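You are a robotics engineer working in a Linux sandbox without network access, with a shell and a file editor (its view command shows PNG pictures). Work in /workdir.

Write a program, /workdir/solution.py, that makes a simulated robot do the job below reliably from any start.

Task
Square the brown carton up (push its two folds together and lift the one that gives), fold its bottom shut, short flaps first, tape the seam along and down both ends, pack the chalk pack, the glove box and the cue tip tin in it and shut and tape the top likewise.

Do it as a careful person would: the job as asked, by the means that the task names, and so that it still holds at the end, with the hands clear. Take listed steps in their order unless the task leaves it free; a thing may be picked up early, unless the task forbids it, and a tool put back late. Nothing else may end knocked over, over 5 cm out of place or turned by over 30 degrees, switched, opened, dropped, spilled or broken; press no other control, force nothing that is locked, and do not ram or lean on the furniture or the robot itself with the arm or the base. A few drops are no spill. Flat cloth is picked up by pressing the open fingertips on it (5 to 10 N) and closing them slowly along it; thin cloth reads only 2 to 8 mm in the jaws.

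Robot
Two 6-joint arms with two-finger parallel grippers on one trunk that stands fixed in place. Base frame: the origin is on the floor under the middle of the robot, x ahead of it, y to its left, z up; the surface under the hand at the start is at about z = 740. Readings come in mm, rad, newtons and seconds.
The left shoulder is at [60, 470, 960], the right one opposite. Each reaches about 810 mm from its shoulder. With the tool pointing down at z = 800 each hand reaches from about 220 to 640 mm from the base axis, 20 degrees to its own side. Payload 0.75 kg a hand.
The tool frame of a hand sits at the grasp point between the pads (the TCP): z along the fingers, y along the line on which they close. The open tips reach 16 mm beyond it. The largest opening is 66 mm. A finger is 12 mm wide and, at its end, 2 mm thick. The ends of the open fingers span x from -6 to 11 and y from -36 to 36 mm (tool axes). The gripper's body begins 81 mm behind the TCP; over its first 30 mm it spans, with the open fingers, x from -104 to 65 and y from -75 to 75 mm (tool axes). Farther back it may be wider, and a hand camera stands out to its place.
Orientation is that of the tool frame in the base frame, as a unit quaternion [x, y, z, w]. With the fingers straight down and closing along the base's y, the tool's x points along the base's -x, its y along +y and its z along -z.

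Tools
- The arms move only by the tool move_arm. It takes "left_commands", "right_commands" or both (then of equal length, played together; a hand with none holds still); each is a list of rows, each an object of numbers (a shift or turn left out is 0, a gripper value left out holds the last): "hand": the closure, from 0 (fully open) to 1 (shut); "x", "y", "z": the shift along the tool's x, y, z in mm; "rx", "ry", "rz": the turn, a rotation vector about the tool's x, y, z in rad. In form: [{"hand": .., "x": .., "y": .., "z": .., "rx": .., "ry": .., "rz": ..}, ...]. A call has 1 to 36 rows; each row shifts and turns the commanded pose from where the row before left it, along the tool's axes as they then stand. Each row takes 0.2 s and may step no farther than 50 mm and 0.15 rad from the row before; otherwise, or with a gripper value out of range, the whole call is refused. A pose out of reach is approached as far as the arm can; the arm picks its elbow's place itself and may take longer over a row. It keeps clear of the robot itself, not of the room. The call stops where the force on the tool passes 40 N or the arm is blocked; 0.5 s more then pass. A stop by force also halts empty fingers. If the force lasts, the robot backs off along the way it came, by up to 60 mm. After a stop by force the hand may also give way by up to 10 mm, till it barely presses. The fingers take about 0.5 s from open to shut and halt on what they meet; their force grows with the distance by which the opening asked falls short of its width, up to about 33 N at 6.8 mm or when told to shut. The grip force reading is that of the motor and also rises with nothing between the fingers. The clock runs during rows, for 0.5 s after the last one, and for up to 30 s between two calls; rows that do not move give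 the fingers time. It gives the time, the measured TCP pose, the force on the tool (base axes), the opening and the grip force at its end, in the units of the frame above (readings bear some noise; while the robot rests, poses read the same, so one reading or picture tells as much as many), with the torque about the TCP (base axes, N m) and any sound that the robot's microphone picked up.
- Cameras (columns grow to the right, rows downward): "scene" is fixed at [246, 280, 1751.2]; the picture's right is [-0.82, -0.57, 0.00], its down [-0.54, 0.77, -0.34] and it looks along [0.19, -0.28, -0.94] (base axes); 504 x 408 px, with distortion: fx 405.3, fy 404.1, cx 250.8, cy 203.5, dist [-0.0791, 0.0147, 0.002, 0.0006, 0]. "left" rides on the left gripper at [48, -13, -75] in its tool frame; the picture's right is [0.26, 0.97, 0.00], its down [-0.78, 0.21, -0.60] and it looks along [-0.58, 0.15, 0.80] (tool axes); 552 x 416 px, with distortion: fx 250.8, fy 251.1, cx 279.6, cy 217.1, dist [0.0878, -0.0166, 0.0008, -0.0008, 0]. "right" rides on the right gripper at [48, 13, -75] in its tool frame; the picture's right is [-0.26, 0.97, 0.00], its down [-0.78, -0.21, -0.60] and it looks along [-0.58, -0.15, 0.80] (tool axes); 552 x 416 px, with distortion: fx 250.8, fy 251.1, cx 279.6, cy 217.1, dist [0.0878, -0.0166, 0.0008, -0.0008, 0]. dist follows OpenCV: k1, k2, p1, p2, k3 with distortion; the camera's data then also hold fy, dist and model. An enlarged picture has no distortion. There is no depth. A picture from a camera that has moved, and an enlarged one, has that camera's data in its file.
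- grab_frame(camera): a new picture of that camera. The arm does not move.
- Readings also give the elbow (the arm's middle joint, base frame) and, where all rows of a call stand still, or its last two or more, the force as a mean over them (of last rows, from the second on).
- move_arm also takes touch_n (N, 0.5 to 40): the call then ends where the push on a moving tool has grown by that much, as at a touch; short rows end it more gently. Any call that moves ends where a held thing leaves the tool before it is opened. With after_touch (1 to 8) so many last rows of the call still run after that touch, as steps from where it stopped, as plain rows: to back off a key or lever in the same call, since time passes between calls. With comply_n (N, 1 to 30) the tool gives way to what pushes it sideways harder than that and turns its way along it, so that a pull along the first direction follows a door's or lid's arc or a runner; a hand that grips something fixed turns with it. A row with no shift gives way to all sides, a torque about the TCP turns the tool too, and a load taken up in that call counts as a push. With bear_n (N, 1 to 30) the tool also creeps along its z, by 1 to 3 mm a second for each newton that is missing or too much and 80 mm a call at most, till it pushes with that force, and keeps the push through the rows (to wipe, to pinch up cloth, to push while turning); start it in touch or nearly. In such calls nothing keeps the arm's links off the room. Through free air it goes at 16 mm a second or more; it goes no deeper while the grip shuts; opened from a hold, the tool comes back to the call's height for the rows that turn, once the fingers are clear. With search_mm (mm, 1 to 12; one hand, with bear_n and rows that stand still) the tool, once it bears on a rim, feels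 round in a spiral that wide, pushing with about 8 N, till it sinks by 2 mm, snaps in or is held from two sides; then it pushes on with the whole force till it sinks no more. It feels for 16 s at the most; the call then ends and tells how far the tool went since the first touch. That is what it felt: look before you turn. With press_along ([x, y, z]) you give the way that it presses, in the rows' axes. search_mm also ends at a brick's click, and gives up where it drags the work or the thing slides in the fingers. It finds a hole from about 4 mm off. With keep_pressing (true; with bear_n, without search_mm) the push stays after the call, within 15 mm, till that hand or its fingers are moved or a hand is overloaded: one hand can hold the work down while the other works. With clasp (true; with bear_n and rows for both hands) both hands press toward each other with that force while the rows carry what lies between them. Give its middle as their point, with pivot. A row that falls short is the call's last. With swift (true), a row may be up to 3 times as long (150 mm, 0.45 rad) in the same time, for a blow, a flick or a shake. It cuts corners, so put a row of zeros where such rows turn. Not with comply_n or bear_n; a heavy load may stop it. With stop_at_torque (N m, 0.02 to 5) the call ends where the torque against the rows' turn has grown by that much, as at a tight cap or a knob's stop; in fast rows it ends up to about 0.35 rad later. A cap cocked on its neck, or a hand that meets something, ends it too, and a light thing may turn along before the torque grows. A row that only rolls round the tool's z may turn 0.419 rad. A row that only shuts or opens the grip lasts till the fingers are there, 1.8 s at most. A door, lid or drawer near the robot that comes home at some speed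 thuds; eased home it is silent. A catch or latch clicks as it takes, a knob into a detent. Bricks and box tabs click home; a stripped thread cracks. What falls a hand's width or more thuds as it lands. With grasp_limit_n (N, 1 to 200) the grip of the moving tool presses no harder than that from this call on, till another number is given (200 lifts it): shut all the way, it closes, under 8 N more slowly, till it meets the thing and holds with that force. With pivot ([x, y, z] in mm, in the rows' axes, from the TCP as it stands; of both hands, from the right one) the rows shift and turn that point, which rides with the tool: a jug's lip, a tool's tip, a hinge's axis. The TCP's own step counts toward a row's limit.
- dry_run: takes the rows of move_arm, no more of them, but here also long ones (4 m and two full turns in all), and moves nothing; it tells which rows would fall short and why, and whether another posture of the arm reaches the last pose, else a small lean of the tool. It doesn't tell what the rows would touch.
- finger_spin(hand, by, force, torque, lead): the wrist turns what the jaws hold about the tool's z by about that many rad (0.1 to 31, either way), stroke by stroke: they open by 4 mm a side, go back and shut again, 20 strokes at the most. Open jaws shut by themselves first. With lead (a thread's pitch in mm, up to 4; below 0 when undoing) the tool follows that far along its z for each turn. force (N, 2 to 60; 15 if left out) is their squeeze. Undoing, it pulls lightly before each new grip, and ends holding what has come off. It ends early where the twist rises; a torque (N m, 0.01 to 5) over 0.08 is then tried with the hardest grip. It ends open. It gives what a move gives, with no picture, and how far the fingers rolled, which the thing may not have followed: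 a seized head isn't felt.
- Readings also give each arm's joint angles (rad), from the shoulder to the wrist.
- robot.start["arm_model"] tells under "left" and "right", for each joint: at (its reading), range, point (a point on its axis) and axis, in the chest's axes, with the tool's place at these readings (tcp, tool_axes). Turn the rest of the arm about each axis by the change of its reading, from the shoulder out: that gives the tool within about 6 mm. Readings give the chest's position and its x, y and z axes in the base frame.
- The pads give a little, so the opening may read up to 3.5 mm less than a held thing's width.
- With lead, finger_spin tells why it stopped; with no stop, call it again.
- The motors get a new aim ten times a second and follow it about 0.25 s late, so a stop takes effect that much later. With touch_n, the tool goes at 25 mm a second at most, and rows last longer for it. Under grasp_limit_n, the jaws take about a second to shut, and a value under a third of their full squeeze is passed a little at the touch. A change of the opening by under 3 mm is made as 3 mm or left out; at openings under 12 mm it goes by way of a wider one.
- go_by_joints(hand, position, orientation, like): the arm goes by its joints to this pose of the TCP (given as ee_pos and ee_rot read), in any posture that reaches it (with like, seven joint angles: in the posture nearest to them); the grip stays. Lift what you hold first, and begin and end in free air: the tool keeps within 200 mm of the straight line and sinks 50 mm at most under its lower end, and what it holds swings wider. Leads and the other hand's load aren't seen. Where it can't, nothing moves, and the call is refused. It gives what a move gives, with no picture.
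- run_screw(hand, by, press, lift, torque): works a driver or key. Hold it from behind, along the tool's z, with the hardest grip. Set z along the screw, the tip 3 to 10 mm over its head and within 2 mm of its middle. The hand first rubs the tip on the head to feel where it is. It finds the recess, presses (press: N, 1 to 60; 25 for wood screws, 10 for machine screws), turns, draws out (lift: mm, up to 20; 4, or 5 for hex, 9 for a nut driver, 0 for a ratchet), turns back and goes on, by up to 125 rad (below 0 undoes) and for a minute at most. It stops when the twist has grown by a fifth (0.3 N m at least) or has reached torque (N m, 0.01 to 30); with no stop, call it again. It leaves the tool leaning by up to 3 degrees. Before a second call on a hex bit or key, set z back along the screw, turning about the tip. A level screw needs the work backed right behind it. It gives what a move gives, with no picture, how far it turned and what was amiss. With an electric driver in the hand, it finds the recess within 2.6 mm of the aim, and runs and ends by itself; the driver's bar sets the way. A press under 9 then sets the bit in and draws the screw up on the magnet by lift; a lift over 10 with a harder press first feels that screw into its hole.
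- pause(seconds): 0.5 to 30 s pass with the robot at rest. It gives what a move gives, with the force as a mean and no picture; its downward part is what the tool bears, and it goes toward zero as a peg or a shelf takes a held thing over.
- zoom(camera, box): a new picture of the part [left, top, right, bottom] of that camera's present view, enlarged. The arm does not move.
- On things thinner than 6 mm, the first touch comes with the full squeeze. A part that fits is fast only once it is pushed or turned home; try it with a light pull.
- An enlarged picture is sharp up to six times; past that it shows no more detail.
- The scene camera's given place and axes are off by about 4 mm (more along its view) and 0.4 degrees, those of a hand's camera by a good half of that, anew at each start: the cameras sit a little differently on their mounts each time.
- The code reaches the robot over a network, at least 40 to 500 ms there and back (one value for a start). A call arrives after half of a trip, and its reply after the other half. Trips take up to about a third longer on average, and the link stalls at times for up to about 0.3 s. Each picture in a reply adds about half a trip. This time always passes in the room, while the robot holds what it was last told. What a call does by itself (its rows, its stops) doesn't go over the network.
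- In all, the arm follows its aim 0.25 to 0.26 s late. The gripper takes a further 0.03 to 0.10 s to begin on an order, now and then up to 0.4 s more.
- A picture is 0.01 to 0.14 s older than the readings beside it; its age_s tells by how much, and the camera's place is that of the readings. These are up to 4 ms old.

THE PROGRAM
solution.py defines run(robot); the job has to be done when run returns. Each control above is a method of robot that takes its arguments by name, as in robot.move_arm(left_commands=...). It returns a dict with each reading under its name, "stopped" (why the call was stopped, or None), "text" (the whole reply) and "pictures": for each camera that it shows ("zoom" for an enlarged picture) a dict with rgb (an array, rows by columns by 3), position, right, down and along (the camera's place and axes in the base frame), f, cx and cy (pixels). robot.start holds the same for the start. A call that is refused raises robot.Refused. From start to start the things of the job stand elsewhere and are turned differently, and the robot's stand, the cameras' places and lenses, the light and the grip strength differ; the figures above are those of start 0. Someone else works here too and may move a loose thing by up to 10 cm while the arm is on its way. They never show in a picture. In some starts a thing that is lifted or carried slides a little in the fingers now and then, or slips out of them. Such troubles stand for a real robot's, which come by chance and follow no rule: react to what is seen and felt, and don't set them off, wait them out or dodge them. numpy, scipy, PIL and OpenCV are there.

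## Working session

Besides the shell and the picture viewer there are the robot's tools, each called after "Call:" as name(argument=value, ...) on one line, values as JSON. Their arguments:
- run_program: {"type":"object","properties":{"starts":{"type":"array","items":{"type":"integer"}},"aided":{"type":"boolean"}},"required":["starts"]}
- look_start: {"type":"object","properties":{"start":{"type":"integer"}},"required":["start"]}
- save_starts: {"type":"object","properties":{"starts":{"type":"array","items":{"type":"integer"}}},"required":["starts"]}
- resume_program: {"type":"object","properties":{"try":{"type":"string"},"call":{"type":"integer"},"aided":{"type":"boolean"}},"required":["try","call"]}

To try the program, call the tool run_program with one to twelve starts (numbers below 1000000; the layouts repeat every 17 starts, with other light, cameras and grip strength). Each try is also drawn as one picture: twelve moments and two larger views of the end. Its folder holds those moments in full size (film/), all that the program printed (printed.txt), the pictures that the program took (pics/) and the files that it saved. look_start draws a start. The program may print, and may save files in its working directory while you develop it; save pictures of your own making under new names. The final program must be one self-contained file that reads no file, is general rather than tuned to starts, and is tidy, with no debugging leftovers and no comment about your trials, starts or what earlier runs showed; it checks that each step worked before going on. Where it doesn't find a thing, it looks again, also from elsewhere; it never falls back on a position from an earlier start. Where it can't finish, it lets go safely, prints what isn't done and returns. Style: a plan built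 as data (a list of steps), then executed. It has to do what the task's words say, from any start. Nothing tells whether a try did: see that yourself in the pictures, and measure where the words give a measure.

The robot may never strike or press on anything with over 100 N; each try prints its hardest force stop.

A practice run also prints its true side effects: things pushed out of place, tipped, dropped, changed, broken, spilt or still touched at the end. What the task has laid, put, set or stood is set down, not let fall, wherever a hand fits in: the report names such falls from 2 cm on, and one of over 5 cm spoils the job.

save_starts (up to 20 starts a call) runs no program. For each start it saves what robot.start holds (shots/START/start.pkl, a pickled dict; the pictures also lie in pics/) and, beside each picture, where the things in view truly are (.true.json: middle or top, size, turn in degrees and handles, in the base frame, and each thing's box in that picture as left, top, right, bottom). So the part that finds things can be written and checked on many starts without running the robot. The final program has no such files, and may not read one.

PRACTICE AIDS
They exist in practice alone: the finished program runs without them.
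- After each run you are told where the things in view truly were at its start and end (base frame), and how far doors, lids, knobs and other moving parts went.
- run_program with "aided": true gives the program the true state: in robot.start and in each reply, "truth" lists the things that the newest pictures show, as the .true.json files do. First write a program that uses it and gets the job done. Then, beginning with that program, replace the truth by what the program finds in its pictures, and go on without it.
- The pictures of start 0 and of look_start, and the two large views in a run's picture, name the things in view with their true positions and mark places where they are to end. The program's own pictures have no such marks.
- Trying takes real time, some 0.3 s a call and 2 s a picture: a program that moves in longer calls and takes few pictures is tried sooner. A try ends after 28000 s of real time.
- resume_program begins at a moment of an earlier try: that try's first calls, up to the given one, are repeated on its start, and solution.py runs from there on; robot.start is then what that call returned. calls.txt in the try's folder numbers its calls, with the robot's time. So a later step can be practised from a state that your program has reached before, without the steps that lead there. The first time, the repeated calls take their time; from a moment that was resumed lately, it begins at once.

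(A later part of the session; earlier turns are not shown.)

Call:
run_program(starts=[164,165,166,167,168,169,170,171,172,173,174,175])

```text
start 164: the program ran to its end; ended at 993 s after 486 calls; force stops 0; side effects: none; picture: runs/128_start164/film.png
truly, at the start (base frame, mm): brown carton middle [427.0, -50.0, 742.0], turned -80.0 degrees; chalk pack middle [603.0, 145.0, 753.0], turned 176.0 degrees; brown carton inside top [383.0, -57.0, 818.0], turned -80.0 degrees; glove box middle [424.0, 163.0, 756.0], turned -155.0 degrees; cue tip tin middle [281.0, 214.0, 752.0], turned 167.0 degrees; brown carton left bottom flap middle [337.0, -29.0, 748.0], turned to 0.0 degrees (shut 90.0, open 0.0); brown carton front bottom flap middle [339.0, -64.0, 742.0], turned to 0.0 degrees (shut 90.0, open 0.0); brown carton left wall middle [421.0, -15.0, 748.0], turned to 2.0 degrees (shut 90.0, open 0.0); brown carton back bottom flap middle [364.0, -212.0, 751.0], turned to 0.0 degrees (shut 90.0, open 0.0); brown carton back wall middle [452.0, -198.0, 751.0], turned to 178.0 degrees (shut 90.0, open 0.0); brown carton right bottom flap middle [374.0, -246.0, 744.0], turned to -0.0 degrees (shut 90.0, open 0.0); brown carton left top flap middle [505.0, -1.0, 748.0], turned to 0.0 degrees (shut 90.0, open 0.0); brown carton front top flap middle [515.0, -35.0, 742.0], turned to 0.0 degrees (shut 90.0, open 0.0); brown carton right wall middle [458.0, -232.0, 744.0], turned to 2.0 degrees (shut 90.0, open 0.0); brown carton back top flap middle [539.0, -183.0, 751.0], turned to 0.0 degrees (shut 90.0, open 0.0); brown carton right top flap middle [541.0, -218.0, 744.0], turned to -0.0 degrees (shut 90.0, open 0.0)
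truly, at the end (base frame, mm): brown carton middle [383.0, -192.0, 792.0], turned -173.0 degrees; brown carton front top flap middle [379.0, -154.0, 843.0], turned to 90.3 degrees (shut 90.0, open 0.0); brown carton right top flap middle [298.0, -124.0, 839.0], turned to 90.1 degrees (shut 90.0, open 0.0); brown carton back top flap middle [363.0, -78.0, 843.0], turned to 90.3 degrees (shut 90.0, open 0.0); brown carton left top flap middle [444.0, -109.0, 839.0], turned to 90.3 degrees (shut 90.0, open 0.0); brown carton right wall middle [260.0, -129.0, 792.0], turned to 87.5 degrees (shut 90.0, open 0.0); brown carton back wall middle [359.0, -41.0, 792.0], turned to 92.5 degrees (shut 90.0, open 0.0); brown carton front bottom flap middle [379.0, -154.0, 742.0], turned to 90.0 degrees (shut 90.0, open 0.0); brown carton left wall middle [482.0, -103.0, 792.0], turned to 87.5 degrees (shut 90.0, open 0.0)
truly, parts that move: brown carton left bottom flap turns from 90 (shut) to 0 (open) degrees: 0 at the start, 0 to 150.2 on the way, 89.7 at the end; brown carton front bottom flap turns from 90 (shut) to 0 (open) degrees: 0 at the start, -2.2 to 90.3 on the way, 90 at the end; brown carton left wall turns from 90 (shut) to 0 (open) degrees: 2 at the start, 2 to 135 on the way, 87.5 at the end; brown carton back bottom flap turns from 90 (shut) to 0 (open) degrees: 0 at the start, -1.5 to 90.3 on the way, 90 at the end; brown carton back wall turns from 90 (shut) to 0 (open) degrees: 178 at the start, 45 to 178 on the way, 92.5 at the end; brown carton right bottom flap turns from 90 (shut) to 0 (open) degrees: -0 at the start, -0 to 150.3 on the way, 89.7 at the end; brown carton left top flap turns from 90 (shut) to 0 (open) degrees: 0 at the start, 0 to 151.7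 on the way, 90.3 at the end; brown carton front top flap turns from 90 (shut) to 0 (open) degrees: 0 at the start, -52.6 to 90.3 on the way, 90.3 at the end
The carton is packed and taped.

start 165: the program ran to its end; ended at 798 s after 453 calls; force stops 0; side effects: none; picture: runs/128_start165/film.png
truly, at the start (base frame, mm): chalk pack middle [553.0, 269.0, 753.0], turned -41.0 degrees; brown carton inside top [422.0, -120.0, 818.0], turned -101.0 degrees; glove box middle [413.0, 80.0, 756.0], turned -8.0 degrees; cue tip tin middle [390.0, 192.0, 752.0], turned -8.0 degrees; brown carton left bottom flap middle [389.0, -78.0, 748.0], turned to 0.0 degrees (shut 90.0, open 0.0); brown carton front bottom flap middle [378.0, -112.0, 742.0], turned to 0.0 degrees (shut 90.0, open 0.0); brown carton back bottom flap middle [348.0, -259.0, 751.0], turned to 0.0 degrees (shut 90.0, open 0.0); brown carton left wall middle [472.0, -95.0, 748.0], turned to 2.0 degrees (shut 90.0, open 0.0); brown carton back wall middle [436.0, -276.0, 751.0], turned to 178.0 degrees (shut 90.0, open 0.0); brown carton left top flap middle [555.0, -112.0, 748.0], turned to 0.0 degrees (shut 90.0, open 0.0); brown carton front top flap middle [552.0, -147.0, 742.0], turned to 0.0 degrees (shut 90.0, open 0.0); brown carton back top flap middle [523.0, -294.0, 751.0], turned to 0.0 degrees (shut 90.0, open 0.0)
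truly, at the end (base frame, mm): brown carton middle [358.0, -38.0, 792.0], turned 5.0 degrees; brown carton back top flap middle [375.0, -153.0, 843.0], turned to 90.2 degrees (shut 90.0, open 0.0); brown carton left top flap middle [295.0, -119.0, 839.0], turned to 90.0 degrees (shut 90.0, open 0.0); brown carton front top flap middle [362.0, -76.0, 843.0], turned to 90.3 degrees (shut 90.0, open 0.0); brown carton back wall middle [378.0, -191.0, 792.0], turned to 92.6 degrees (shut 90.0, open 0.0); brown carton right top flap middle [442.0, -109.0, 839.0], turned to 90.2 degrees (shut 90.0, open 0.0); brown carton left wall middle [257.0, -124.0, 792.0], turned to 87.4 degrees (shut 90.0, open 0.0); brown carton right wall middle [480.0, -105.0, 792.0], turned to 87.4 degrees (shut 90.0, open 0.0)
truly, parts that move: brown carton left bottom flap turns from 90 (shut) to 0 (open) degrees: 0 at the start, 0 to 150.1 on the way, 89.7 at the end; brown carton front bottom flap turns from 90 (shut) to 0 (open) degrees: 0 at the start, -1.8 to 90.3 on the way, 90 at the end; brown carton back bottom flap turns from 90 (shut) to 0 (open) degrees: 0 at the start, 0 to 90.3 on the way, 90 at the end; brown carton left wall turns from 90 (shut) to 0 (open) degrees: 2 at the start, 2 to 135 on the way, 87.4 at the end; brown carton back wall turns from 90 (shut) to 0 (open) degrees: 178 at the start, 45 to 178 on the way, 92.6 at the end; brown carton left top flap turns from 90 (shut) to 0 (open) degrees: 0 at the start, 0 to 150.9 on the way, 90 at the end; brown carton front top flap turns from 90 (shut) to 0 (open) degrees: 0 at the start, -46.9 to 90.3 on the way, 90.3 at the end; brown carton back top flap turns from 90 (shut) to 0 (open) degrees: 0 at the start, -48.5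 to 90.3 on the way, 90.2 at the end
The carton is packed and taped.

start 166: the program ran to its end; ended at 1037 s after 487 calls; force stops 0; side effects: none; picture: runs/128_start166/film.png
truly, at the start (base frame, mm): brown carton middle [455.0, -55.0, 742.0], turned -90.0 degrees; chalk pack middle [620.0, 269.0, 753.0], turned -163.0 degrees; brown carton inside top [410.0, -55.0, 818.0], turned -90.0 degrees; glove box middle [552.0, 107.0, 756.0], turned 0.0 degrees; cue tip tin middle [470.0, 214.0, 752.0], turned 68.0 degrees; brown carton left bottom flap middle [370.0, -20.0, 748.0], turned to 0.0 degrees (shut 90.0, open 0.0); brown carton front bottom flap middle [366.0, -55.0, 742.0], turned to 0.0 degrees (shut 90.0, open 0.0); brown carton back bottom flap middle [366.0, -205.0, 751.0], turned to 0.0 degrees (shut 90.0, open 0.0); brown carton left wall middle [455.0, -20.0, 748.0], turned to 2.0 degrees (shut 90.0, open 0.0); brown carton back wall middle [455.0, -205.0, 751.0], turned to 178.0 degrees (shut 90.0, open 0.0); brown carton right bottom flap middle [370.0, -240.0, 744.0], turned to -0.0 degrees (shut 90.0, open 0.0); brown carton right wall middle [455.0, -240.0, 744.0], turned to 2.0 degrees (shut 90.0, open 0.0); brown carton left top flap middle [540.0, -20.0, 748.0], turned to 0.0 degrees (shut 90.0, open 0.0); brown carton front top flap middle [544.0, -55.0, 742.0], turned to 0.0 degrees (shut 90.0, open 0.0); brown carton back top flap middle [544.0, -205.0, 751.0], turned to 0.0 degrees (shut 90.0, open 0.0)
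truly, at the end (base frame, mm): brown carton middle [387.0, -190.0, 792.0], turned -174.0 degrees; brown carton front top flap middle [383.0, -152.0, 843.0], turned to 90.3 degrees (shut 90.0, open 0.0); brown carton right top flap middle [302.0, -120.0, 839.0], turned to 90.0 degrees (shut 90.0, open 0.0); brown carton back top flap middle [369.0, -76.0, 843.0], turned to 90.3 degrees (shut 90.0, open 0.0); brown carton left top flap middle [449.0, -108.0, 839.0], turned to 90.2 degrees (shut 90.0, open 0.0); brown carton right wall middle [265.0, -125.0, 792.0], turned to 87.4 degrees (shut 90.0, open 0.0); brown carton back wall middle [365.0, -38.0, 792.0], turned to 92.6 degrees (shut 90.0, open 0.0); brown carton right bottom flap middle [302.0, -120.0, 745.0], turned to 89.7 degrees (shut 90.0, open 0.0); brown carton front bottom flap middle [383.0, -152.0, 742.0], turned to 90.0 degrees (shut 90.0, open 0.0); brown carton left wall middle [487.0, -102.0, 792.0], turned to 87.4 degrees (shut 90.0, open 0.0)
truly, parts that move: brown carton left bottom flap turns from 90 (shut) to 0 (open) degrees: 0 at the start, 0 to 150 on the way, 89.7 at the end; brown carton front bottom flap turns from 90 (shut) to 0 (open) degrees: 0 at the start, -2.2 to 90.3 on the way, 90 at the end; brown carton back bottom flap turns from 90 (shut) to 0 (open) degrees: 0 at the start, -1.5 to 90.3 on the way, 90 at the end; brown carton left wall turns from 90 (shut) to 0 (open) degrees: 2 at the start, 2 to 135 on the way, 87.4 at the end; brown carton back wall turns from 90 (shut) to 0 (open) degrees: 178 at the start, 45 to 178 on the way, 92.6 at the end; brown carton right bottom flap turns from 90 (shut) to 0 (open) degrees: -0 at the start, -0 to 150.1 on the way, 89.7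 at the end; brown carton right wall turns from 90 (shut) to 0 (open) degrees: 2 at the start, 2 to 135 on the way, 87.4 at the end; brown carton left top flap turns from 90 (shut) to 0 (open) degrees: 0 at the start, 0 to 151.3 on the way, 90.2 at the end
The carton is packed and taped.

start 167: the program ran to its end; ended at 871 s after 469 calls; force stops 0; side effects: none; picture: runs/128_start167/film.png
truly, at the start (base frame, mm): brown carton middle [351.0, -79.0, 742.0], turned -67.0 degrees; chalk pack middle [354.0, 232.0, 753.0], turned -168.0 degrees; brown carton inside top [310.0, -96.0, 818.0], turned -67.0 degrees; glove box middle [481.0, 130.0, 756.0], turned 114.0 degrees; cue tip tin middle [527.0, -5.0, 752.0], turned 6.0 degrees; brown carton left bottom flap middle [260.0, -79.0, 748.0], turned to 0.0 degrees (shut 90.0, open 0.0); brown carton front bottom flap middle [269.0, -113.0, 742.0], turned to 0.0 degrees (shut 90.0, open 0.0); brown carton left wall middle [338.0, -47.0, 748.0], turned to 2.0 degrees (shut 90.0, open 0.0); brown carton back bottom flap middle [327.0, -252.0, 751.0], turned to 0.0 degrees (shut 90.0, open 0.0); brown carton left top flap middle [416.0, -14.0, 748.0], turned to 0.0 degrees (shut 90.0, open 0.0); brown carton back wall middle [409.0, -218.0, 751.0], turned to 178.0 degrees (shut 90.0, open 0.0); brown carton front top flap middle [434.0, -45.0, 742.0], turned to 0.0 degrees (shut 90.0, open 0.0); brown carton right bottom flap middle [344.0, -283.0, 744.0], turned to -0.0 degrees (shut 90.0, open 0.0); brown carton right wall middle [423.0, -250.0, 744.0], turned to 2.0 degrees (shut 90.0, open 0.0); brown carton back top flap middle [491.0, -184.0, 751.0], turned to 0.0 degrees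 (shut 90.0, open 0.0); brown carton right top flap middle [501.0, -218.0, 744.0], turned to -0.0 degrees (shut 90.0, open 0.0)
truly, at the end (base frame, mm): brown carton middle [395.0, -186.0, 792.0], turned -174.0 degrees; brown carton front top flap middle [391.0, -148.0, 843.0], turned to 90.3 degrees (shut 90.0, open 0.0); brown carton right top flap middle [311.0, -117.0, 839.0], turned to 90.2 degrees (shut 90.0, open 0.0); brown carton back top flap middle [378.0, -72.0, 843.0], turned to 90.3 degrees (shut 90.0, open 0.0); brown carton left top flap middle [458.0, -103.0, 839.0], turned to 90.4 degrees (shut 90.0, open 0.0); brown carton right wall middle [273.0, -122.0, 792.0], turned to 88.0 degrees (shut 90.0, open 0.0); brown carton back wall middle [374.0, -34.0, 792.0], turned to 92.0 degrees (shut 90.0, open 0.0); brown carton front bottom flap middle [391.0, -148.0, 742.0], turned to 90.0 degrees (shut 90.0, open 0.0); brown carton left wall middle [496.0, -97.0, 792.0], turned to 88.0 degrees (shut 90.0, open 0.0)
truly, parts that move: brown carton left bottom flap turns from 90 (shut) to 0 (open) degrees: 0 at the start, 0 to 149.3 on the way, 89.7 at the end; brown carton front bottom flap turns from 90 (shut) to 0 (open) degrees: 0 at the start, -1.8 to 90.3 on the way, 90 at the end; brown carton left wall turns from 90 (shut) to 0 (open) degrees: 2 at the start, 2 to 135 on the way, 88 at the end; brown carton back bottom flap turns from 90 (shut) to 0 (open) degrees: 0 at the start, -2.3 to 90.3 on the way, 90 at the end; brown carton left top flap turns from 90 (shut) to 0 (open) degrees: 0 at the start, 0 to 150.5 on the way, 90.4 at the end; brown carton back wall turns from 90 (shut) to 0 (open) degrees: 178 at the start, 45 to 178 on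 the way, 92 at the end; brown carton front top flap turns from 90 (shut) to 0 (open) degrees: 0 at the start, -55.2 to 90.3 on the way, 90.3 at the end; brown carton right bottom flap turns from 90 (shut) to 0 (open) degrees: -0 at the start, -0 to 150.1 on the way, 89.7 at the end
The carton is packed and taped.

start 168: the program ran to its end; ended at 861 s after 499 calls; force stops 0; side effects: none; picture: runs/128_start168/film.png
truly, at the start (base frame, mm): brown carton middle [455.0, -55.0, 742.0], turned -90.0 degrees; chalk pack middle [643.0, 159.0, 753.0], turned -134.0 degrees; brown carton inside top [410.0, -55.0, 818.0], turned -90.0 degrees; glove box middle [472.0, 116.0, 756.0], turned -47.0 degrees; cue tip tin middle [387.0, 232.0, 752.0], turned -81.0 degrees; brown carton back bottom flap middle [366.0, -205.0, 751.0], turned to 0.0 degrees (shut 90.0, open 0.0); brown carton front bottom flap middle [366.0, -55.0, 742.0], turned to 0.0 degrees (shut 90.0, open 0.0); brown carton left bottom flap middle [370.0, -20.0, 748.0], turned to 0.0 degrees (shut 90.0, open 0.0); brown carton right bottom flap middle [370.0, -240.0, 744.0], turned to -0.0 degrees (shut 90.0, open 0.0); brown carton back wall middle [455.0, -205.0, 751.0], turned to 178.0 degrees (shut 90.0, open 0.0); brown carton left wall middle [455.0, -20.0, 748.0], turned to 2.0 degrees (shut 90.0, open 0.0); brown carton right wall middle [455.0, -240.0, 744.0], turned to 2.0 degrees (shut 90.0, open 0.0); brown carton left top flap middle [540.0, -20.0, 748.0], turned to 0.0 degrees (shut 90.0, open 0.0); brown carton back top flap middle [544.0, -205.0, 751.0], turned to 0.0 degrees (shut 90.0, open 0.0); brown carton front top flap middle [544.0, -55.0, 742.0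], turned to 0.0 degrees (shut 90.0, open 0.0); brown carton right top flap middle [540.0, -240.0, 744.0], turned to -0.0 degrees (shut 90.0, open 0.0)
truly, at the end (base frame, mm): brown carton middle [366.0, -41.0, 792.0], turned 6.0 degrees; brown carton back top flap middle [385.0, -155.0, 843.0], turned to 90.2 degrees (shut 90.0, open 0.0); brown carton left top flap middle [304.0, -123.0, 839.0], turned to 90.0 degrees (shut 90.0, open 0.0); brown carton front top flap middle [370.0, -79.0, 843.0], turned to 90.3 degrees (shut 90.0, open 0.0); brown carton back wall middle [389.0, -193.0, 792.0], turned to 92.6 degrees (shut 90.0, open 0.0); brown carton right top flap middle [451.0, -111.0, 839.0], turned to 90.2 degrees (shut 90.0, open 0.0); brown carton left wall middle [266.0, -128.0, 792.0], turned to 87.4 degrees (shut 90.0, open 0.0); brown carton back bottom flap middle [385.0, -155.0, 742.0], turned to 90.0 degrees (shut 90.0, open 0.0); brown carton right wall middle [489.0, -105.0, 792.0], turned to 87.4 degrees (shut 90.0, open 0.0)
truly, parts that move: brown carton back bottom flap turns from 90 (shut) to 0 (open) degrees: 0 at the start, -0.6 to 90.3 on the way, 90 at the end; brown carton front bottom flap turns from 90 (shut) to 0 (open) degrees: 0 at the start, -1.8 to 90.3 on the way, 90 at the end; brown carton left bottom flap turns from 90 (shut) to 0 (open) degrees: 0 at the start, 0 to 150.1 on the way, 89.7 at the end; brown carton right bottom flap turns from 90 (shut) to 0 (open) degrees: -0 at the start, -0 to 150.2 on the way, 89.7 at the end; brown carton back wall turns from 90 (shut) to 0 (open) degrees: 178 at the start, 45 to 178 on the way, 92.6 at the end; brown carton left wall turns from 90 (shut) to 0 (open) degrees: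 2 at the start, 2 to 135 on the way, 87.4 at the end; brown carton right wall turns from 90 (shut) to 0 (open) degrees: 2 at the start, 2 to 135 on the way, 87.4 at the end; brown carton left top flap turns from 90 (shut) to 0 (open) degrees: 0 at the start, 0 to 150.8 on the way, 90 at the end
The carton is packed and taped.

start 169: the program ran to its end; ended at 1044 s after 495 calls; force stops 0; side effects: none; picture: runs/128_start169/film.png
truly, at the start (base frame, mm): brown carton middle [413.0, -84.0, 742.0], turned -66.0 degrees; chalk pack middle [685.0, 148.0, 753.0], turned 124.0 degrees; brown carton inside top [372.0, -102.0, 818.0], turned -66.0 degrees; glove box middle [522.0, 268.0, 756.0], turned -144.0 degrees; cue tip tin middle [439.0, 147.0, 752.0], turned 125.0 degrees; brown carton back bottom flap middle [391.0, -257.0, 751.0], turned to 0.0 degrees (shut 90.0, open 0.0); brown carton front bottom flap middle [331.0, -120.0, 742.0], turned to 0.0 degrees (shut 90.0, open 0.0); brown carton left bottom flap middle [321.0, -86.0, 748.0], turned to 0.0 degrees (shut 90.0, open 0.0); brown carton back wall middle [473.0, -221.0, 751.0], turned to 178.0 degrees (shut 90.0, open 0.0); brown carton left wall middle [399.0, -52.0, 748.0], turned to 2.0 degrees (shut 90.0, open 0.0); brown carton right bottom flap middle [409.0, -288.0, 744.0], turned to -0.0 degrees (shut 90.0, open 0.0); brown carton right wall middle [487.0, -254.0, 744.0], turned to 2.0 degrees (shut 90.0, open 0.0); brown carton back top flap middle [554.0, -186.0, 751.0], turned to 0.0 degrees (shut 90.0, open 0.0); brown carton front top flap middle [494.0, -48.0, 742.0], turned to 0.0 degrees (shut 90.0, open 0.0); brown carton left top flap middle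 [476.0, -18.0, 748.0], turned to 0.0 degrees (shut 90.0, open 0.0); brown carton right top flap middle [564.0, -220.0, 744.0], turned to -0.0 degrees (shut 90.0, open 0.0)
truly, at the end (base frame, mm): brown carton middle [363.0, -37.0, 792.0], turned 6.0 degrees; brown carton back top flap middle [382.0, -151.0, 843.0], turned to 90.3 degrees (shut 90.0, open 0.0); brown carton left top flap middle [301.0, -120.0, 839.0], turned to 90.1 degrees (shut 90.0, open 0.0); brown carton front top flap middle [367.0, -75.0, 843.0], turned to 90.3 degrees (shut 90.0, open 0.0); brown carton back wall middle [386.0, -189.0, 792.0], turned to 92.6 degrees (shut 90.0, open 0.0); brown carton right top flap middle [448.0, -107.0, 839.0], turned to 90.1 degrees (shut 90.0, open 0.0); brown carton left wall middle [264.0, -125.0, 792.0], turned to 87.4 degrees (shut 90.0, open 0.0); brown carton back bottom flap middle [382.0, -151.0, 742.0], turned to 90.0 degrees (shut 90.0, open 0.0); brown carton right wall middle [486.0, -101.0, 792.0], turned to 87.4 degrees (shut 90.0, open 0.0)
truly, parts that move: brown carton back bottom flap turns from 90 (shut) to 0 (open) degrees: 0 at the start, -1.5 to 90.3 on the way, 90 at the end; brown carton front bottom flap turns from 90 (shut) to 0 (open) degrees: 0 at the start, -2.1 to 90.3 on the way, 90 at the end; brown carton left bottom flap turns from 90 (shut) to 0 (open) degrees: 0 at the start, 0 to 150 on the way, 89.7 at the end; brown carton back wall turns from 90 (shut) to 0 (open) degrees: 178 at the start, 45 to 178 on the way, 92.6 at the end; brown carton left wall turns from 90 (shut) to 0 (open) degrees: 2 at the start, 2 to 135 on the way, 87.4 at the end; brown carton right bottom flap turns from 90 (shut) to 0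 (open) degrees: -0 at the start, -0 to 150.1 on the way, 89.7 at the end; brown carton right wall turns from 90 (shut) to 0 (open) degrees: 2 at the start, 2 to 135 on the way, 87.4 at the end; brown carton back top flap turns from 90 (shut) to 0 (open) degrees: 0 at the start, -50.7 to 90.3 on the way, 90.3 at the end
The carton is packed and taped.

start 170: the program ran to its end; ended at 848 s after 486 calls; force stops 0; side effects: none; picture: runs/128_start170/film.png
truly, at the start (base frame, mm): brown carton middle [453.0, -30.0, 742.0], turned -91.0 degrees; chalk pack middle [568.0, 332.0, 753.0], turned 122.0 degrees; brown carton inside top [408.0, -29.0, 818.0], turned -91.0 degrees; glove box middle [475.0, 191.0, 756.0], turned 31.0 degrees; cue tip tin middle [331.0, 147.0, 752.0], turned -173.0 degrees; brown carton back bottom flap middle [361.0, -178.0, 751.0], turned to 0.0 degrees (shut 90.0, open 0.0); brown carton front bottom flap middle [364.0, -28.0, 742.0], turned to 0.0 degrees (shut 90.0, open 0.0); brown carton left bottom flap middle [369.0, 7.0, 748.0], turned to 0.0 degrees (shut 90.0, open 0.0); brown carton right bottom flap middle [364.0, -213.0, 744.0], turned to -0.0 degrees (shut 90.0, open 0.0); brown carton back wall middle [450.0, -180.0, 751.0], turned to 178.0 degrees (shut 90.0, open 0.0); brown carton left wall middle [454.0, 5.0, 748.0], turned to 2.0 degrees (shut 90.0, open 0.0); brown carton back top flap middle [539.0, -182.0, 751.0], turned to 0.0 degrees (shut 90.0, open 0.0); brown carton front top flap middle [542.0, -32.0, 742.0], turned to 0.0 degrees (shut 90.0, open 0.0); brown carton left top flap middle [539.0, 3.0, 748.0], turned to 0.0 degrees (shut 90.0, open 0.0); leaflet middle [754.0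, -109.0, 873.0], turned -95.0 degrees
truly, at the end (base frame, mm): brown carton middle [384.0, -192.0, 792.0], turned -175.0 degrees; brown carton front top flap middle [381.0, -154.0, 843.0], turned to 90.3 degrees (shut 90.0, open 0.0); brown carton right top flap middle [301.0, -122.0, 839.0], turned to 90.0 degrees (shut 90.0, open 0.0); brown carton back top flap middle [368.0, -78.0, 843.0], turned to 90.3 degrees (shut 90.0, open 0.0); brown carton left top flap middle [448.0, -111.0, 839.0], turned to 90.2 degrees (shut 90.0, open 0.0); brown carton right wall middle [263.0, -127.0, 792.0], turned to 87.9 degrees (shut 90.0, open 0.0); brown carton back wall middle [365.0, -40.0, 792.0], turned to 92.1 degrees (shut 90.0, open 0.0); brown carton left wall middle [486.0, -106.0, 792.0], turned to 87.9 degrees (shut 90.0, open 0.0)
truly, parts that move: brown carton back bottom flap turns from 90 (shut) to 0 (open) degrees: 0 at the start, 0 to 90.3 on the way, 90 at the end; brown carton front bottom flap turns from 90 (shut) to 0 (open) degrees: 0 at the start, -1.8 to 90.3 on the way, 90 at the end; brown carton left bottom flap turns from 90 (shut) to 0 (open) degrees: 0 at the start, 0 to 149.8 on the way, 89.7 at the end; brown carton right bottom flap turns from 90 (shut) to 0 (open) degrees: -0 at the start, -0 to 150.2 on the way, 89.7 at the end; brown carton back wall turns from 90 (shut) to 0 (open) degrees: 178 at the start, 45 to 178 on the way, 92.1 at the end; brown carton left wall turns from 90 (shut) to 0 (open) degrees: 2 at the start, 2 to 135 on the way, 87.9 at the end; brown carton back top flap turns from 90 (shut) to 0 (open) degrees: 0 at the start, -48.6 to 90.3 on the way, 90.3 at the end; brown carton front top flap turns from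 90 (shut) to 0 (open) degrees: 0 at the start, -47.2 to 90.3 on the way, 90.3 at the end
The carton is packed and taped.

start 171: the program ran to its end; ended at 841 s after 437 calls; force stops 0; side effects: none; picture: runs/128_start171/film.png
truly, at the start (base frame, mm): brown carton middle [384.0, -36.0, 742.0], turned -93.0 degrees; chalk pack middle [556.0, 271.0, 753.0], turned -160.0 degrees; brown carton inside top [340.0, -34.0, 818.0], turned -93.0 degrees; glove box middle [427.0, 231.0, 756.0], turned -108.0 degrees; cue tip tin middle [411.0, 334.0, 752.0], turned -95.0 degrees; brown carton front bottom flap middle [296.0, -32.0, 742.0], turned to 0.0 degrees (shut 90.0, open 0.0); brown carton left bottom flap middle [301.0, 3.0, 748.0], turned to 0.0 degrees (shut 90.0, open 0.0); brown carton back bottom flap middle [289.0, -182.0, 751.0], turned to 0.0 degrees (shut 90.0, open 0.0); brown carton left wall middle [386.0, -1.0, 748.0], turned to 2.0 degrees (shut 90.0, open 0.0); brown carton back wall middle [378.0, -186.0, 751.0], turned to 178.0 degrees (shut 90.0, open 0.0); brown carton left top flap middle [471.0, -5.0, 748.0], turned to 0.0 degrees (shut 90.0, open 0.0); brown carton front top flap middle [473.0, -40.0, 742.0], turned to 0.0 degrees (shut 90.0, open 0.0); brown carton back top flap middle [467.0, -190.0, 751.0], turned to 0.0 degrees (shut 90.0, open 0.0)
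truly, at the end (base frame, mm): brown carton middle [387.0, -188.0, 792.0], turned -175.0 degrees; brown carton front top flap middle [384.0, -150.0, 843.0], turned to 90.3 degrees (shut 90.0, open 0.0); brown carton right top flap middle [304.0, -116.0, 839.0], turned to 90.0 degrees (shut 90.0, open 0.0); brown carton back top flap middle [371.0, -73.0, 843.0], turned to 90.3 degrees (shut 90.0, open 0.0); brown carton left top flap middle [451.0, -107.0, 839.0], turned to 90.2 degrees (shut 90.0, open 0.0); brown carton right wall middle [266.0, -121.0, 792.0], turned to 87.4 degrees (shut 90.0, open 0.0); brown carton back wall middle [368.0, -35.0, 792.0], turned to 92.6 degrees (shut 90.0, open 0.0); brown carton left wall middle [489.0, -102.0, 792.0], turned to 87.4 degrees (shut 90.0, open 0.0)
truly, parts that move: brown carton front bottom flap turns from 90 (shut) to 0 (open) degrees: 0 at the start, -1.7 to 90.3 on the way, 90 at the end; brown carton left bottom flap turns from 90 (shut) to 0 (open) degrees: 0 at the start, 0 to 150 on the way, 89.7 at the end; brown carton back bottom flap turns from 90 (shut) to 0 (open) degrees: 0 at the start, -0.1 to 90.3 on the way, 90 at the end; brown carton left wall turns from 90 (shut) to 0 (open) degrees: 2 at the start, 2 to 135 on the way, 87.4 at the end; brown carton back wall turns from 90 (shut) to 0 (open) degrees: 178 at the start, 45 to 178 on the way, 92.6 at the end; brown carton left top flap turns from 90 (shut) to 0 (open) degrees: 0 at the start, -0.3 to 151.1 on the way, 90.2 at the end; brown carton front top flap turns from 90 (shut) to 0 (open) degrees: 0 at the start, -48.9 to 90.3 on the way, 90.3 at the end; brown carton back top flap turns from 90 (shut) to 0 (open) degrees: 0 at the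 start, -53.2 to 90.3 on the way, 90.3 at the end
The carton is packed and taped.

start 172: the program ran to its end; ended at 910 s after 471 calls; force stops 0; side effects: none; picture: runs/128_start172/film.png
truly, at the start (base frame, mm): brown carton middle [438.0, -87.0, 742.0], turned -85.0 degrees; chalk pack middle [570.0, 246.0, 753.0], turned 94.0 degrees; brown carton inside top [394.0, -91.0, 818.0], turned -85.0 degrees; glove box middle [458.0, 222.0, 756.0], turned 12.0 degrees; cue tip tin middle [424.0, 88.0, 752.0], turned 31.0 degrees; brown carton front bottom flap middle [350.0, -95.0, 742.0], turned to 0.0 degrees (shut 90.0, open 0.0); brown carton back bottom flap middle [363.0, -245.0, 751.0], turned to 0.0 degrees (shut 90.0, open 0.0); brown carton left bottom flap middle [351.0, -60.0, 748.0], turned to 0.0 degrees (shut 90.0, open 0.0); brown carton back wall middle [452.0, -237.0, 751.0], turned to 178.0 degrees (shut 90.0, open 0.0); brown carton left wall middle [435.0, -52.0, 748.0], turned to 2.0 degrees (shut 90.0, open 0.0); brown carton front top flap middle [527.0, -79.0, 742.0], turned to 0.0 degrees (shut 90.0, open 0.0); brown carton back top flap middle [540.0, -229.0, 751.0], turned to 0.0 degrees (shut 90.0, open 0.0); brown carton left top flap middle [520.0, -45.0, 748.0], turned to 0.0 degrees (shut 90.0, open 0.0); leaflet middle [772.0, -27.0, 873.0], turned -94.0 degrees; red tape gun middle [582.0, -485.0, 769.0], turned 27.0 degrees
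truly, at the end (base frame, mm): brown carton middle [367.0, -38.0, 792.0], turned 6.0 degrees; brown carton back top flap middle [385.0, -152.0, 843.0], turned to 90.3 degrees (shut 90.0, open 0.0); brown carton left top flap middle [305.0, -120.0, 839.0], turned to 90.1 degrees (shut 90.0, open 0.0); brown carton front top flap middle [371.0, -76.0, 843.0], turned to 90.3 degrees (shut 90.0, open 0.0); brown carton back wall middle [389.0, -190.0, 792.0], turned to 92.3 degrees (shut 90.0, open 0.0); brown carton right top flap middle [452.0, -108.0, 839.0], turned to 90.0 degrees (shut 90.0, open 0.0); brown carton left wall middle [267.0, -126.0, 792.0], turned to 87.7 degrees (shut 90.0, open 0.0); brown carton right wall middle [490.0, -102.0, 792.0], turned to 87.7 degrees (shut 90.0, open 0.0)
truly, parts that move: brown carton front bottom flap turns from 90 (shut) to 0 (open) degrees: 0 at the start, -1.7 to 90.3 on the way, 90 at the end; brown carton back bottom flap turns from 90 (shut) to 0 (open) degrees: 0 at the start, 0 to 90.3 on the way, 90 at the end; brown carton left bottom flap turns from 90 (shut) to 0 (open) degrees: 0 at the start, 0 to 150.1 on the way, 89.7 at the end; brown carton back wall turns from 90 (shut) to 0 (open) degrees: 178 at the start, 45 to 178 on the way, 92.3 at the end; brown carton left wall turns from 90 (shut) to 0 (open) degrees: 2 at the start, 2 to 135 on the way, 87.7 at the end; brown carton front top flap turns from 90 (shut) to 0 (open) degrees: 0 at the start, -52.1 to 90.3 on the way, 90.3 at the end; brown carton back top flap turns from 90 (shut) to 0 (open) degrees: 0 at the start, -51.9 to 90.3 on the way, 90.3 at the end; brown carton left top flap turns from 90 (shut) to 0 (open) degrees: 0 at the start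, -0.3 to 150.9 on the way, 90.1 at the end
The carton is packed and taped.

start 173: the program ran to its end; ended at 918 s after 496 calls; force stops 0; side effects: none; picture: runs/128_start173/film.png
truly, at the start (base frame, mm): brown carton middle [405.0, -55.0, 742.0], turned -90.0 degrees; chalk pack middle [589.0, 180.0, 753.0], turned 60.0 degrees; brown carton inside top [360.0, -55.0, 818.0], turned -90.0 degrees; glove box middle [482.0, 286.0, 756.0], turned -53.0 degrees; cue tip tin middle [297.0, 103.0, 752.0], turned 47.0 degrees; brown carton left bottom flap middle [320.0, -20.0, 748.0], turned to 0.0 degrees (shut 90.0, open 0.0); brown carton front bottom flap middle [316.0, -55.0, 742.0], turned to 0.0 degrees (shut 90.0, open 0.0); brown carton left wall middle [405.0, -20.0, 748.0], turned to 2.0 degrees (shut 90.0, open 0.0); brown carton back bottom flap middle [316.0, -205.0, 751.0], turned to 0.0 degrees (shut 90.0, open 0.0); brown carton back wall middle [405.0, -205.0, 751.0], turned to 178.0 degrees (shut 90.0, open 0.0); brown carton left top flap middle [490.0, -20.0, 748.0], turned to 0.0 degrees (shut 90.0, open 0.0); brown carton front top flap middle [494.0, -55.0, 742.0], turned to 0.0 degrees (shut 90.0, open 0.0); brown carton back top flap middle [494.0, -205.0, 751.0], turned to 0.0 degrees (shut 90.0, open 0.0)
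truly, at the end (base frame, mm): brown carton middle [362.0, -47.0, 792.0], turned 5.0 degrees; brown carton back top flap middle [378.0, -161.0, 843.0], turned to 90.1 degrees (shut 90.0, open 0.0); brown carton left top flap middle [298.0, -128.0, 839.0], turned to 90.0 degrees (shut 90.0, open 0.0); brown carton front top flap middle [366.0, -85.0, 843.0], turned to 90.3 degrees (shut 90.0, open 0.0); brown carton back wall middle [381.0, -199.0, 792.0], turned to 92.4 degrees (shut 90.0, open 0.0); brown carton right top flap middle [446.0, -118.0, 839.0], turned to 90.2 degrees (shut 90.0, open 0.0); brown carton left wall middle [261.0, -132.0, 792.0], turned to 87.6 degrees (shut 90.0, open 0.0); brown carton right wall middle [483.0, -114.0, 792.0], turned to 87.6 degrees (shut 90.0, open 0.0)
truly, parts that move: brown carton left bottom flap turns from 90 (shut) to 0 (open) degrees: 0 at the start, 0 to 150.8 on the way, 89.7 at the end; brown carton front bottom flap turns from 90 (shut) to 0 (open) degrees: 0 at the start, -2.1 to 90.3 on the way, 90 at the end; brown carton left wall turns from 90 (shut) to 0 (open) degrees: 2 at the start, 2 to 135 on the way, 87.6 at the end; brown carton back bottom flap turns from 90 (shut) to 0 (open) degrees: 0 at the start, -1.5 to 90.3 on the way, 90 at the end; brown carton back wall turns from 90 (shut) to 0 (open) degrees: 178 at the start, 45 to 178 on the way, 92.4 at the end; brown carton left top flap turns from 90 (shut) to 0 (open) degrees: 0 at the start, 0 to 150.9 on the way, 90 at the end; brown carton front top flap turns from 90 (shut) to 0 (open) degrees: 0 at the start, -46.8 to 90.3 on the way, 90.3 at the end; brown carton back top flap turns from 90 (shut) to 0 (open) degrees: 0 at the start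, -47.4 to 90.3 on the way, 90.1 at the end
The carton is packed and taped.

start 174: the program ran to its end; ended at 856 s after 506 calls; force stops 0; side effects: none; picture: runs/128_start174/film.png
truly, at the start (base frame, mm): brown carton middle [424.0, -56.0, 742.0], turned -114.0 degrees; chalk pack middle [512.0, 155.0, 753.0], turned -159.0 degrees; brown carton inside top [383.0, -38.0, 818.0], turned -114.0 degrees; glove box middle [352.0, 291.0, 756.0], turned -149.0 degrees; cue tip tin middle [283.0, 110.0, 752.0], turned -2.0 degrees; brown carton back bottom flap middle [283.0, -158.0, 751.0], turned to 0.0 degrees (shut 90.0, open 0.0); brown carton back wall middle [364.0, -193.0, 751.0], turned to 178.0 degrees (shut 90.0, open 0.0); brown carton front bottom flap middle [343.0, -20.0, 742.0], turned to 0.0 degrees (shut 90.0, open 0.0); brown carton left bottom flap middle [361.0, 10.0, 748.0], turned to 0.0 degrees (shut 90.0, open 0.0); brown carton back top flap middle [446.0, -229.0, 751.0], turned to 0.0 degrees (shut 90.0, open 0.0); brown carton left wall middle [438.0, -24.0, 748.0], turned to 2.0 degrees (shut 90.0, open 0.0); brown carton front top flap middle [506.0, -91.0, 742.0], turned to 0.0 degrees (shut 90.0, open 0.0); brown carton left top flap middle [516.0, -58.0, 748.0], turned to 0.0 degrees (shut 90.0, open 0.0); red tape gun middle [483.0, -450.0, 769.0], turned 1.0 degrees; leaflet middle [731.0, -142.0, 873.0], turned -88.0 degrees
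truly, at the end (base frame, mm): brown carton middle [370.0, -37.0, 792.0], turned 5.0 degrees; brown carton back top flap middle [388.0, -151.0, 843.0], turned to 90.3 degrees (shut 90.0, open 0.0); brown carton left top flap middle [307.0, -118.0, 839.0], turned to 90.2 degrees (shut 90.0, open 0.0); brown carton front top flap middle [374.0, -75.0, 843.0], turned to 90.3 degrees (shut 90.0, open 0.0); brown carton back wall middle [391.0, -189.0, 792.0], turned to 92.5 degrees (shut 90.0, open 0.0); brown carton right top flap middle [454.0, -107.0, 839.0], turned to 90.0 degrees (shut 90.0, open 0.0); brown carton left wall middle [269.0, -124.0, 792.0], turned to 87.5 degrees (shut 90.0, open 0.0); brown carton right wall middle [492.0, -102.0, 792.0], turned to 87.5 degrees (shut 90.0, open 0.0)
truly, parts that move: brown carton back bottom flap turns from 90 (shut) to 0 (open) degrees: 0 at the start, 0 to 90.3 on the way, 90 at the end; brown carton back wall turns from 90 (shut) to 0 (open) degrees: 178 at the start, 45 to 178 on the way, 92.5 at the end; brown carton front bottom flap turns from 90 (shut) to 0 (open) degrees: 0 at the start, -1.8 to 90.3 on the way, 90 at the end; brown carton left bottom flap turns from 90 (shut) to 0 (open) degrees: 0 at the start, 0 to 149.8 on the way, 89.7 at the end; brown carton back top flap turns from 90 (shut) to 0 (open) degrees: 0 at the start, -48.2 to 90.3 on the way, 90.3 at the end; brown carton left wall turns from 90 (shut) to 0 (open) degrees: 2 at the start, 2 to 135 on the way, 87.5 at the end; brown carton front top flap turns from 90 (shut) to 0 (open) degrees: 0 at the start, -46.3 to 90.3 on the way, 90.3 at the end; brown carton left top flap turns from 90 (shut) to 0 (open) degrees: 0 at the start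, 0 to 151.1 on the way, 90.2 at the end
Setback while trying to pack the cue tip tin: a move was stopped: stopped in row 6 (left hand): the held thing left the tool; the commanded pose is now the measured one
The carton is packed and taped.

start 175: the program ran to its end; ended at 856 s after 486 calls; force stops 0; side effects: none; picture: runs/128_start175/film.png
truly, at the start (base frame, mm): brown carton middle [424.0, -86.0, 742.0], turned -88.0 degrees; chalk pack middle [672.0, 221.0, 753.0], turned -28.0 degrees; brown carton inside top [380.0, -88.0, 818.0], turned -88.0 degrees; glove box middle [469.0, 90.0, 756.0], turned 34.0 degrees; cue tip tin middle [347.0, 236.0, 752.0], turned -24.0 degrees; brown carton front bottom flap middle [335.0, -90.0, 742.0], turned to 0.0 degrees (shut 90.0, open 0.0); brown carton left bottom flap middle [338.0, -55.0, 748.0], turned to 0.0 degrees (shut 90.0, open 0.0); brown carton back bottom flap middle [342.0, -240.0, 751.0], turned to 0.0 degrees (shut 90.0, open 0.0); brown carton left wall middle [423.0, -51.0, 748.0], turned to 2.0 degrees (shut 90.0, open 0.0); brown carton back wall middle [431.0, -236.0, 751.0], turned to 178.0 degrees (shut 90.0, open 0.0); brown carton right bottom flap middle [347.0, -275.0, 744.0], turned to -0.0 degrees (shut 90.0, open 0.0); brown carton right wall middle [432.0, -271.0, 744.0], turned to 2.0 degrees (shut 90.0, open 0.0); brown carton left top flap middle [508.0, -48.0, 748.0], turned to 0.0 degrees (shut 90.0, open 0.0); brown carton front top flap middle [513.0, -83.0, 742.0], turned to 0.0 degrees (shut 90.0, open 0.0); brown carton back top flap middle [519.0, -232.0, 751.0], turned to 0.0 degrees (shut 90.0, open 0.0); brown carton right top flap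 middle [517.0, -268.0, 744.0], turned to -0.0 degrees (shut 90.0, open 0.0)
truly, at the end (base frame, mm): brown carton middle [394.0, -185.0, 792.0], turned -173.0 degrees; brown carton front top flap middle [389.0, -147.0, 843.0], turned to 90.3 degrees (shut 90.0, open 0.0); brown carton right top flap middle [309.0, -117.0, 839.0], turned to 90.1 degrees (shut 90.0, open 0.0); brown carton back top flap middle [375.0, -71.0, 843.0], turned to 90.3 degrees (shut 90.0, open 0.0); brown carton left top flap middle [455.0, -101.0, 839.0], turned to 90.2 degrees (shut 90.0, open 0.0); brown carton right wall middle [271.0, -123.0, 792.0], turned to 88.0 degrees (shut 90.0, open 0.0); brown carton back wall middle [370.0, -33.0, 792.0], turned to 92.0 degrees (shut 90.0, open 0.0); brown carton front bottom flap middle [390.0, -147.0, 742.0], turned to 90.0 degrees (shut 90.0, open 0.0); brown carton left wall middle [493.0, -94.0, 792.0], turned to 88.0 degrees (shut 90.0, open 0.0)
truly, parts that move: brown carton front bottom flap turns from 90 (shut) to 0 (open) degrees: 0 at the start, -2.1 to 90.3 on the way, 90 at the end; brown carton left bottom flap turns from 90 (shut) to 0 (open) degrees: 0 at the start, 0 to 149.7 on the way, 89.7 at the end; brown carton back bottom flap turns from 90 (shut) to 0 (open) degrees: 0 at the start, 0 to 90.3 on the way, 90 at the end; brown carton left wall turns from 90 (shut) to 0 (open) degrees: 2 at the start, 2 to 135 on the way, 88 at the end; brown carton back wall turns from 90 (shut) to 0 (open) degrees: 178 at the start, 45 to 178 on the way, 92 at the end; brown carton right bottom flap turns from 90 (shut) to 0 (open) degrees: -0 at the start, -0 to 150 on the way, 89.7 at the end; brown carton right wall turns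 from 90 (shut) to 0 (open) degrees: 2 at the start, 2 to 135 on the way, 88 at the end; brown carton left top flap turns from 90 (shut) to 0 (open) degrees: 0 at the start, 0 to 150.8 on the way, 90.2 at the end
The carton is packed and taped.
```

```bash
cd /workdir && cp solution.py final_v3.py && cp -r src src_ctx20 && cat tools/ends.py && python3 tools/ends.py 128 && ls runs/128_start174 runs/128_start174/film && cat runs/128_start174/printed.txt | tail -20
```

```text
# ends.py RUN -> /tmp/m.png : last pair of left/right inspection pictures of each start
import sys,glob,cv2,numpy as np
ims=[]
for d in sorted(glob.glob(f'/workdir/runs/{sys.argv[1]}_start*'),key=lambda d:int(d.split('start')[-1])):
    if len(sys.argv)>2 and d.split('start')[-1] not in sys.argv[2:]: continue
    P=sorted(glob.glob(d+'/pics/*.png'),key=lambda f:int(f.split('/')[-1].split('_')[0]))
    i=max(k for k in range(len(P)-1) if P[k].endswith('left.png') and P[k+1].endswith('right.png'))
    for f in P[i:i+2]:
        im=cv2.resize(cv2.imread(f),(368,277),interpolation=cv2.INTER_AREA); im=np.clip(im*1.25,0,255).astype(np.uint8)
        cv2.putText(im,d.split('start')[-1]+' '+f.split('/')[-1][:-4],(3,14),0,0.5,(0,255,255),1); ims.append(im)
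while len(ims)%6: ims.append(np.zeros_like(ims[0]))
cv2.imwrite('/tmp/m.png',np.vstack([np.hstack(ims[i:i+6]) for i in range(0,len(ims),6)]))
runs/128_start174:
calls.txt
film
film.png
pics
printed.txt
solution.py

runs/128_start174/film:
00_0s.png
01_31s.png
02_73s.png
03_96s.png
04_140s.png
05_198s.png
06_287s.png
07_399s.png
08_553s.png
09_647s.png
10_759s.png
11_856s.png
Setback while trying to pack the cue tip tin: a move was stopped: stopped in row 6 (left hand): the held thing left the tool; the commanded pose is now the measured one
The carton is packed and taped.
```

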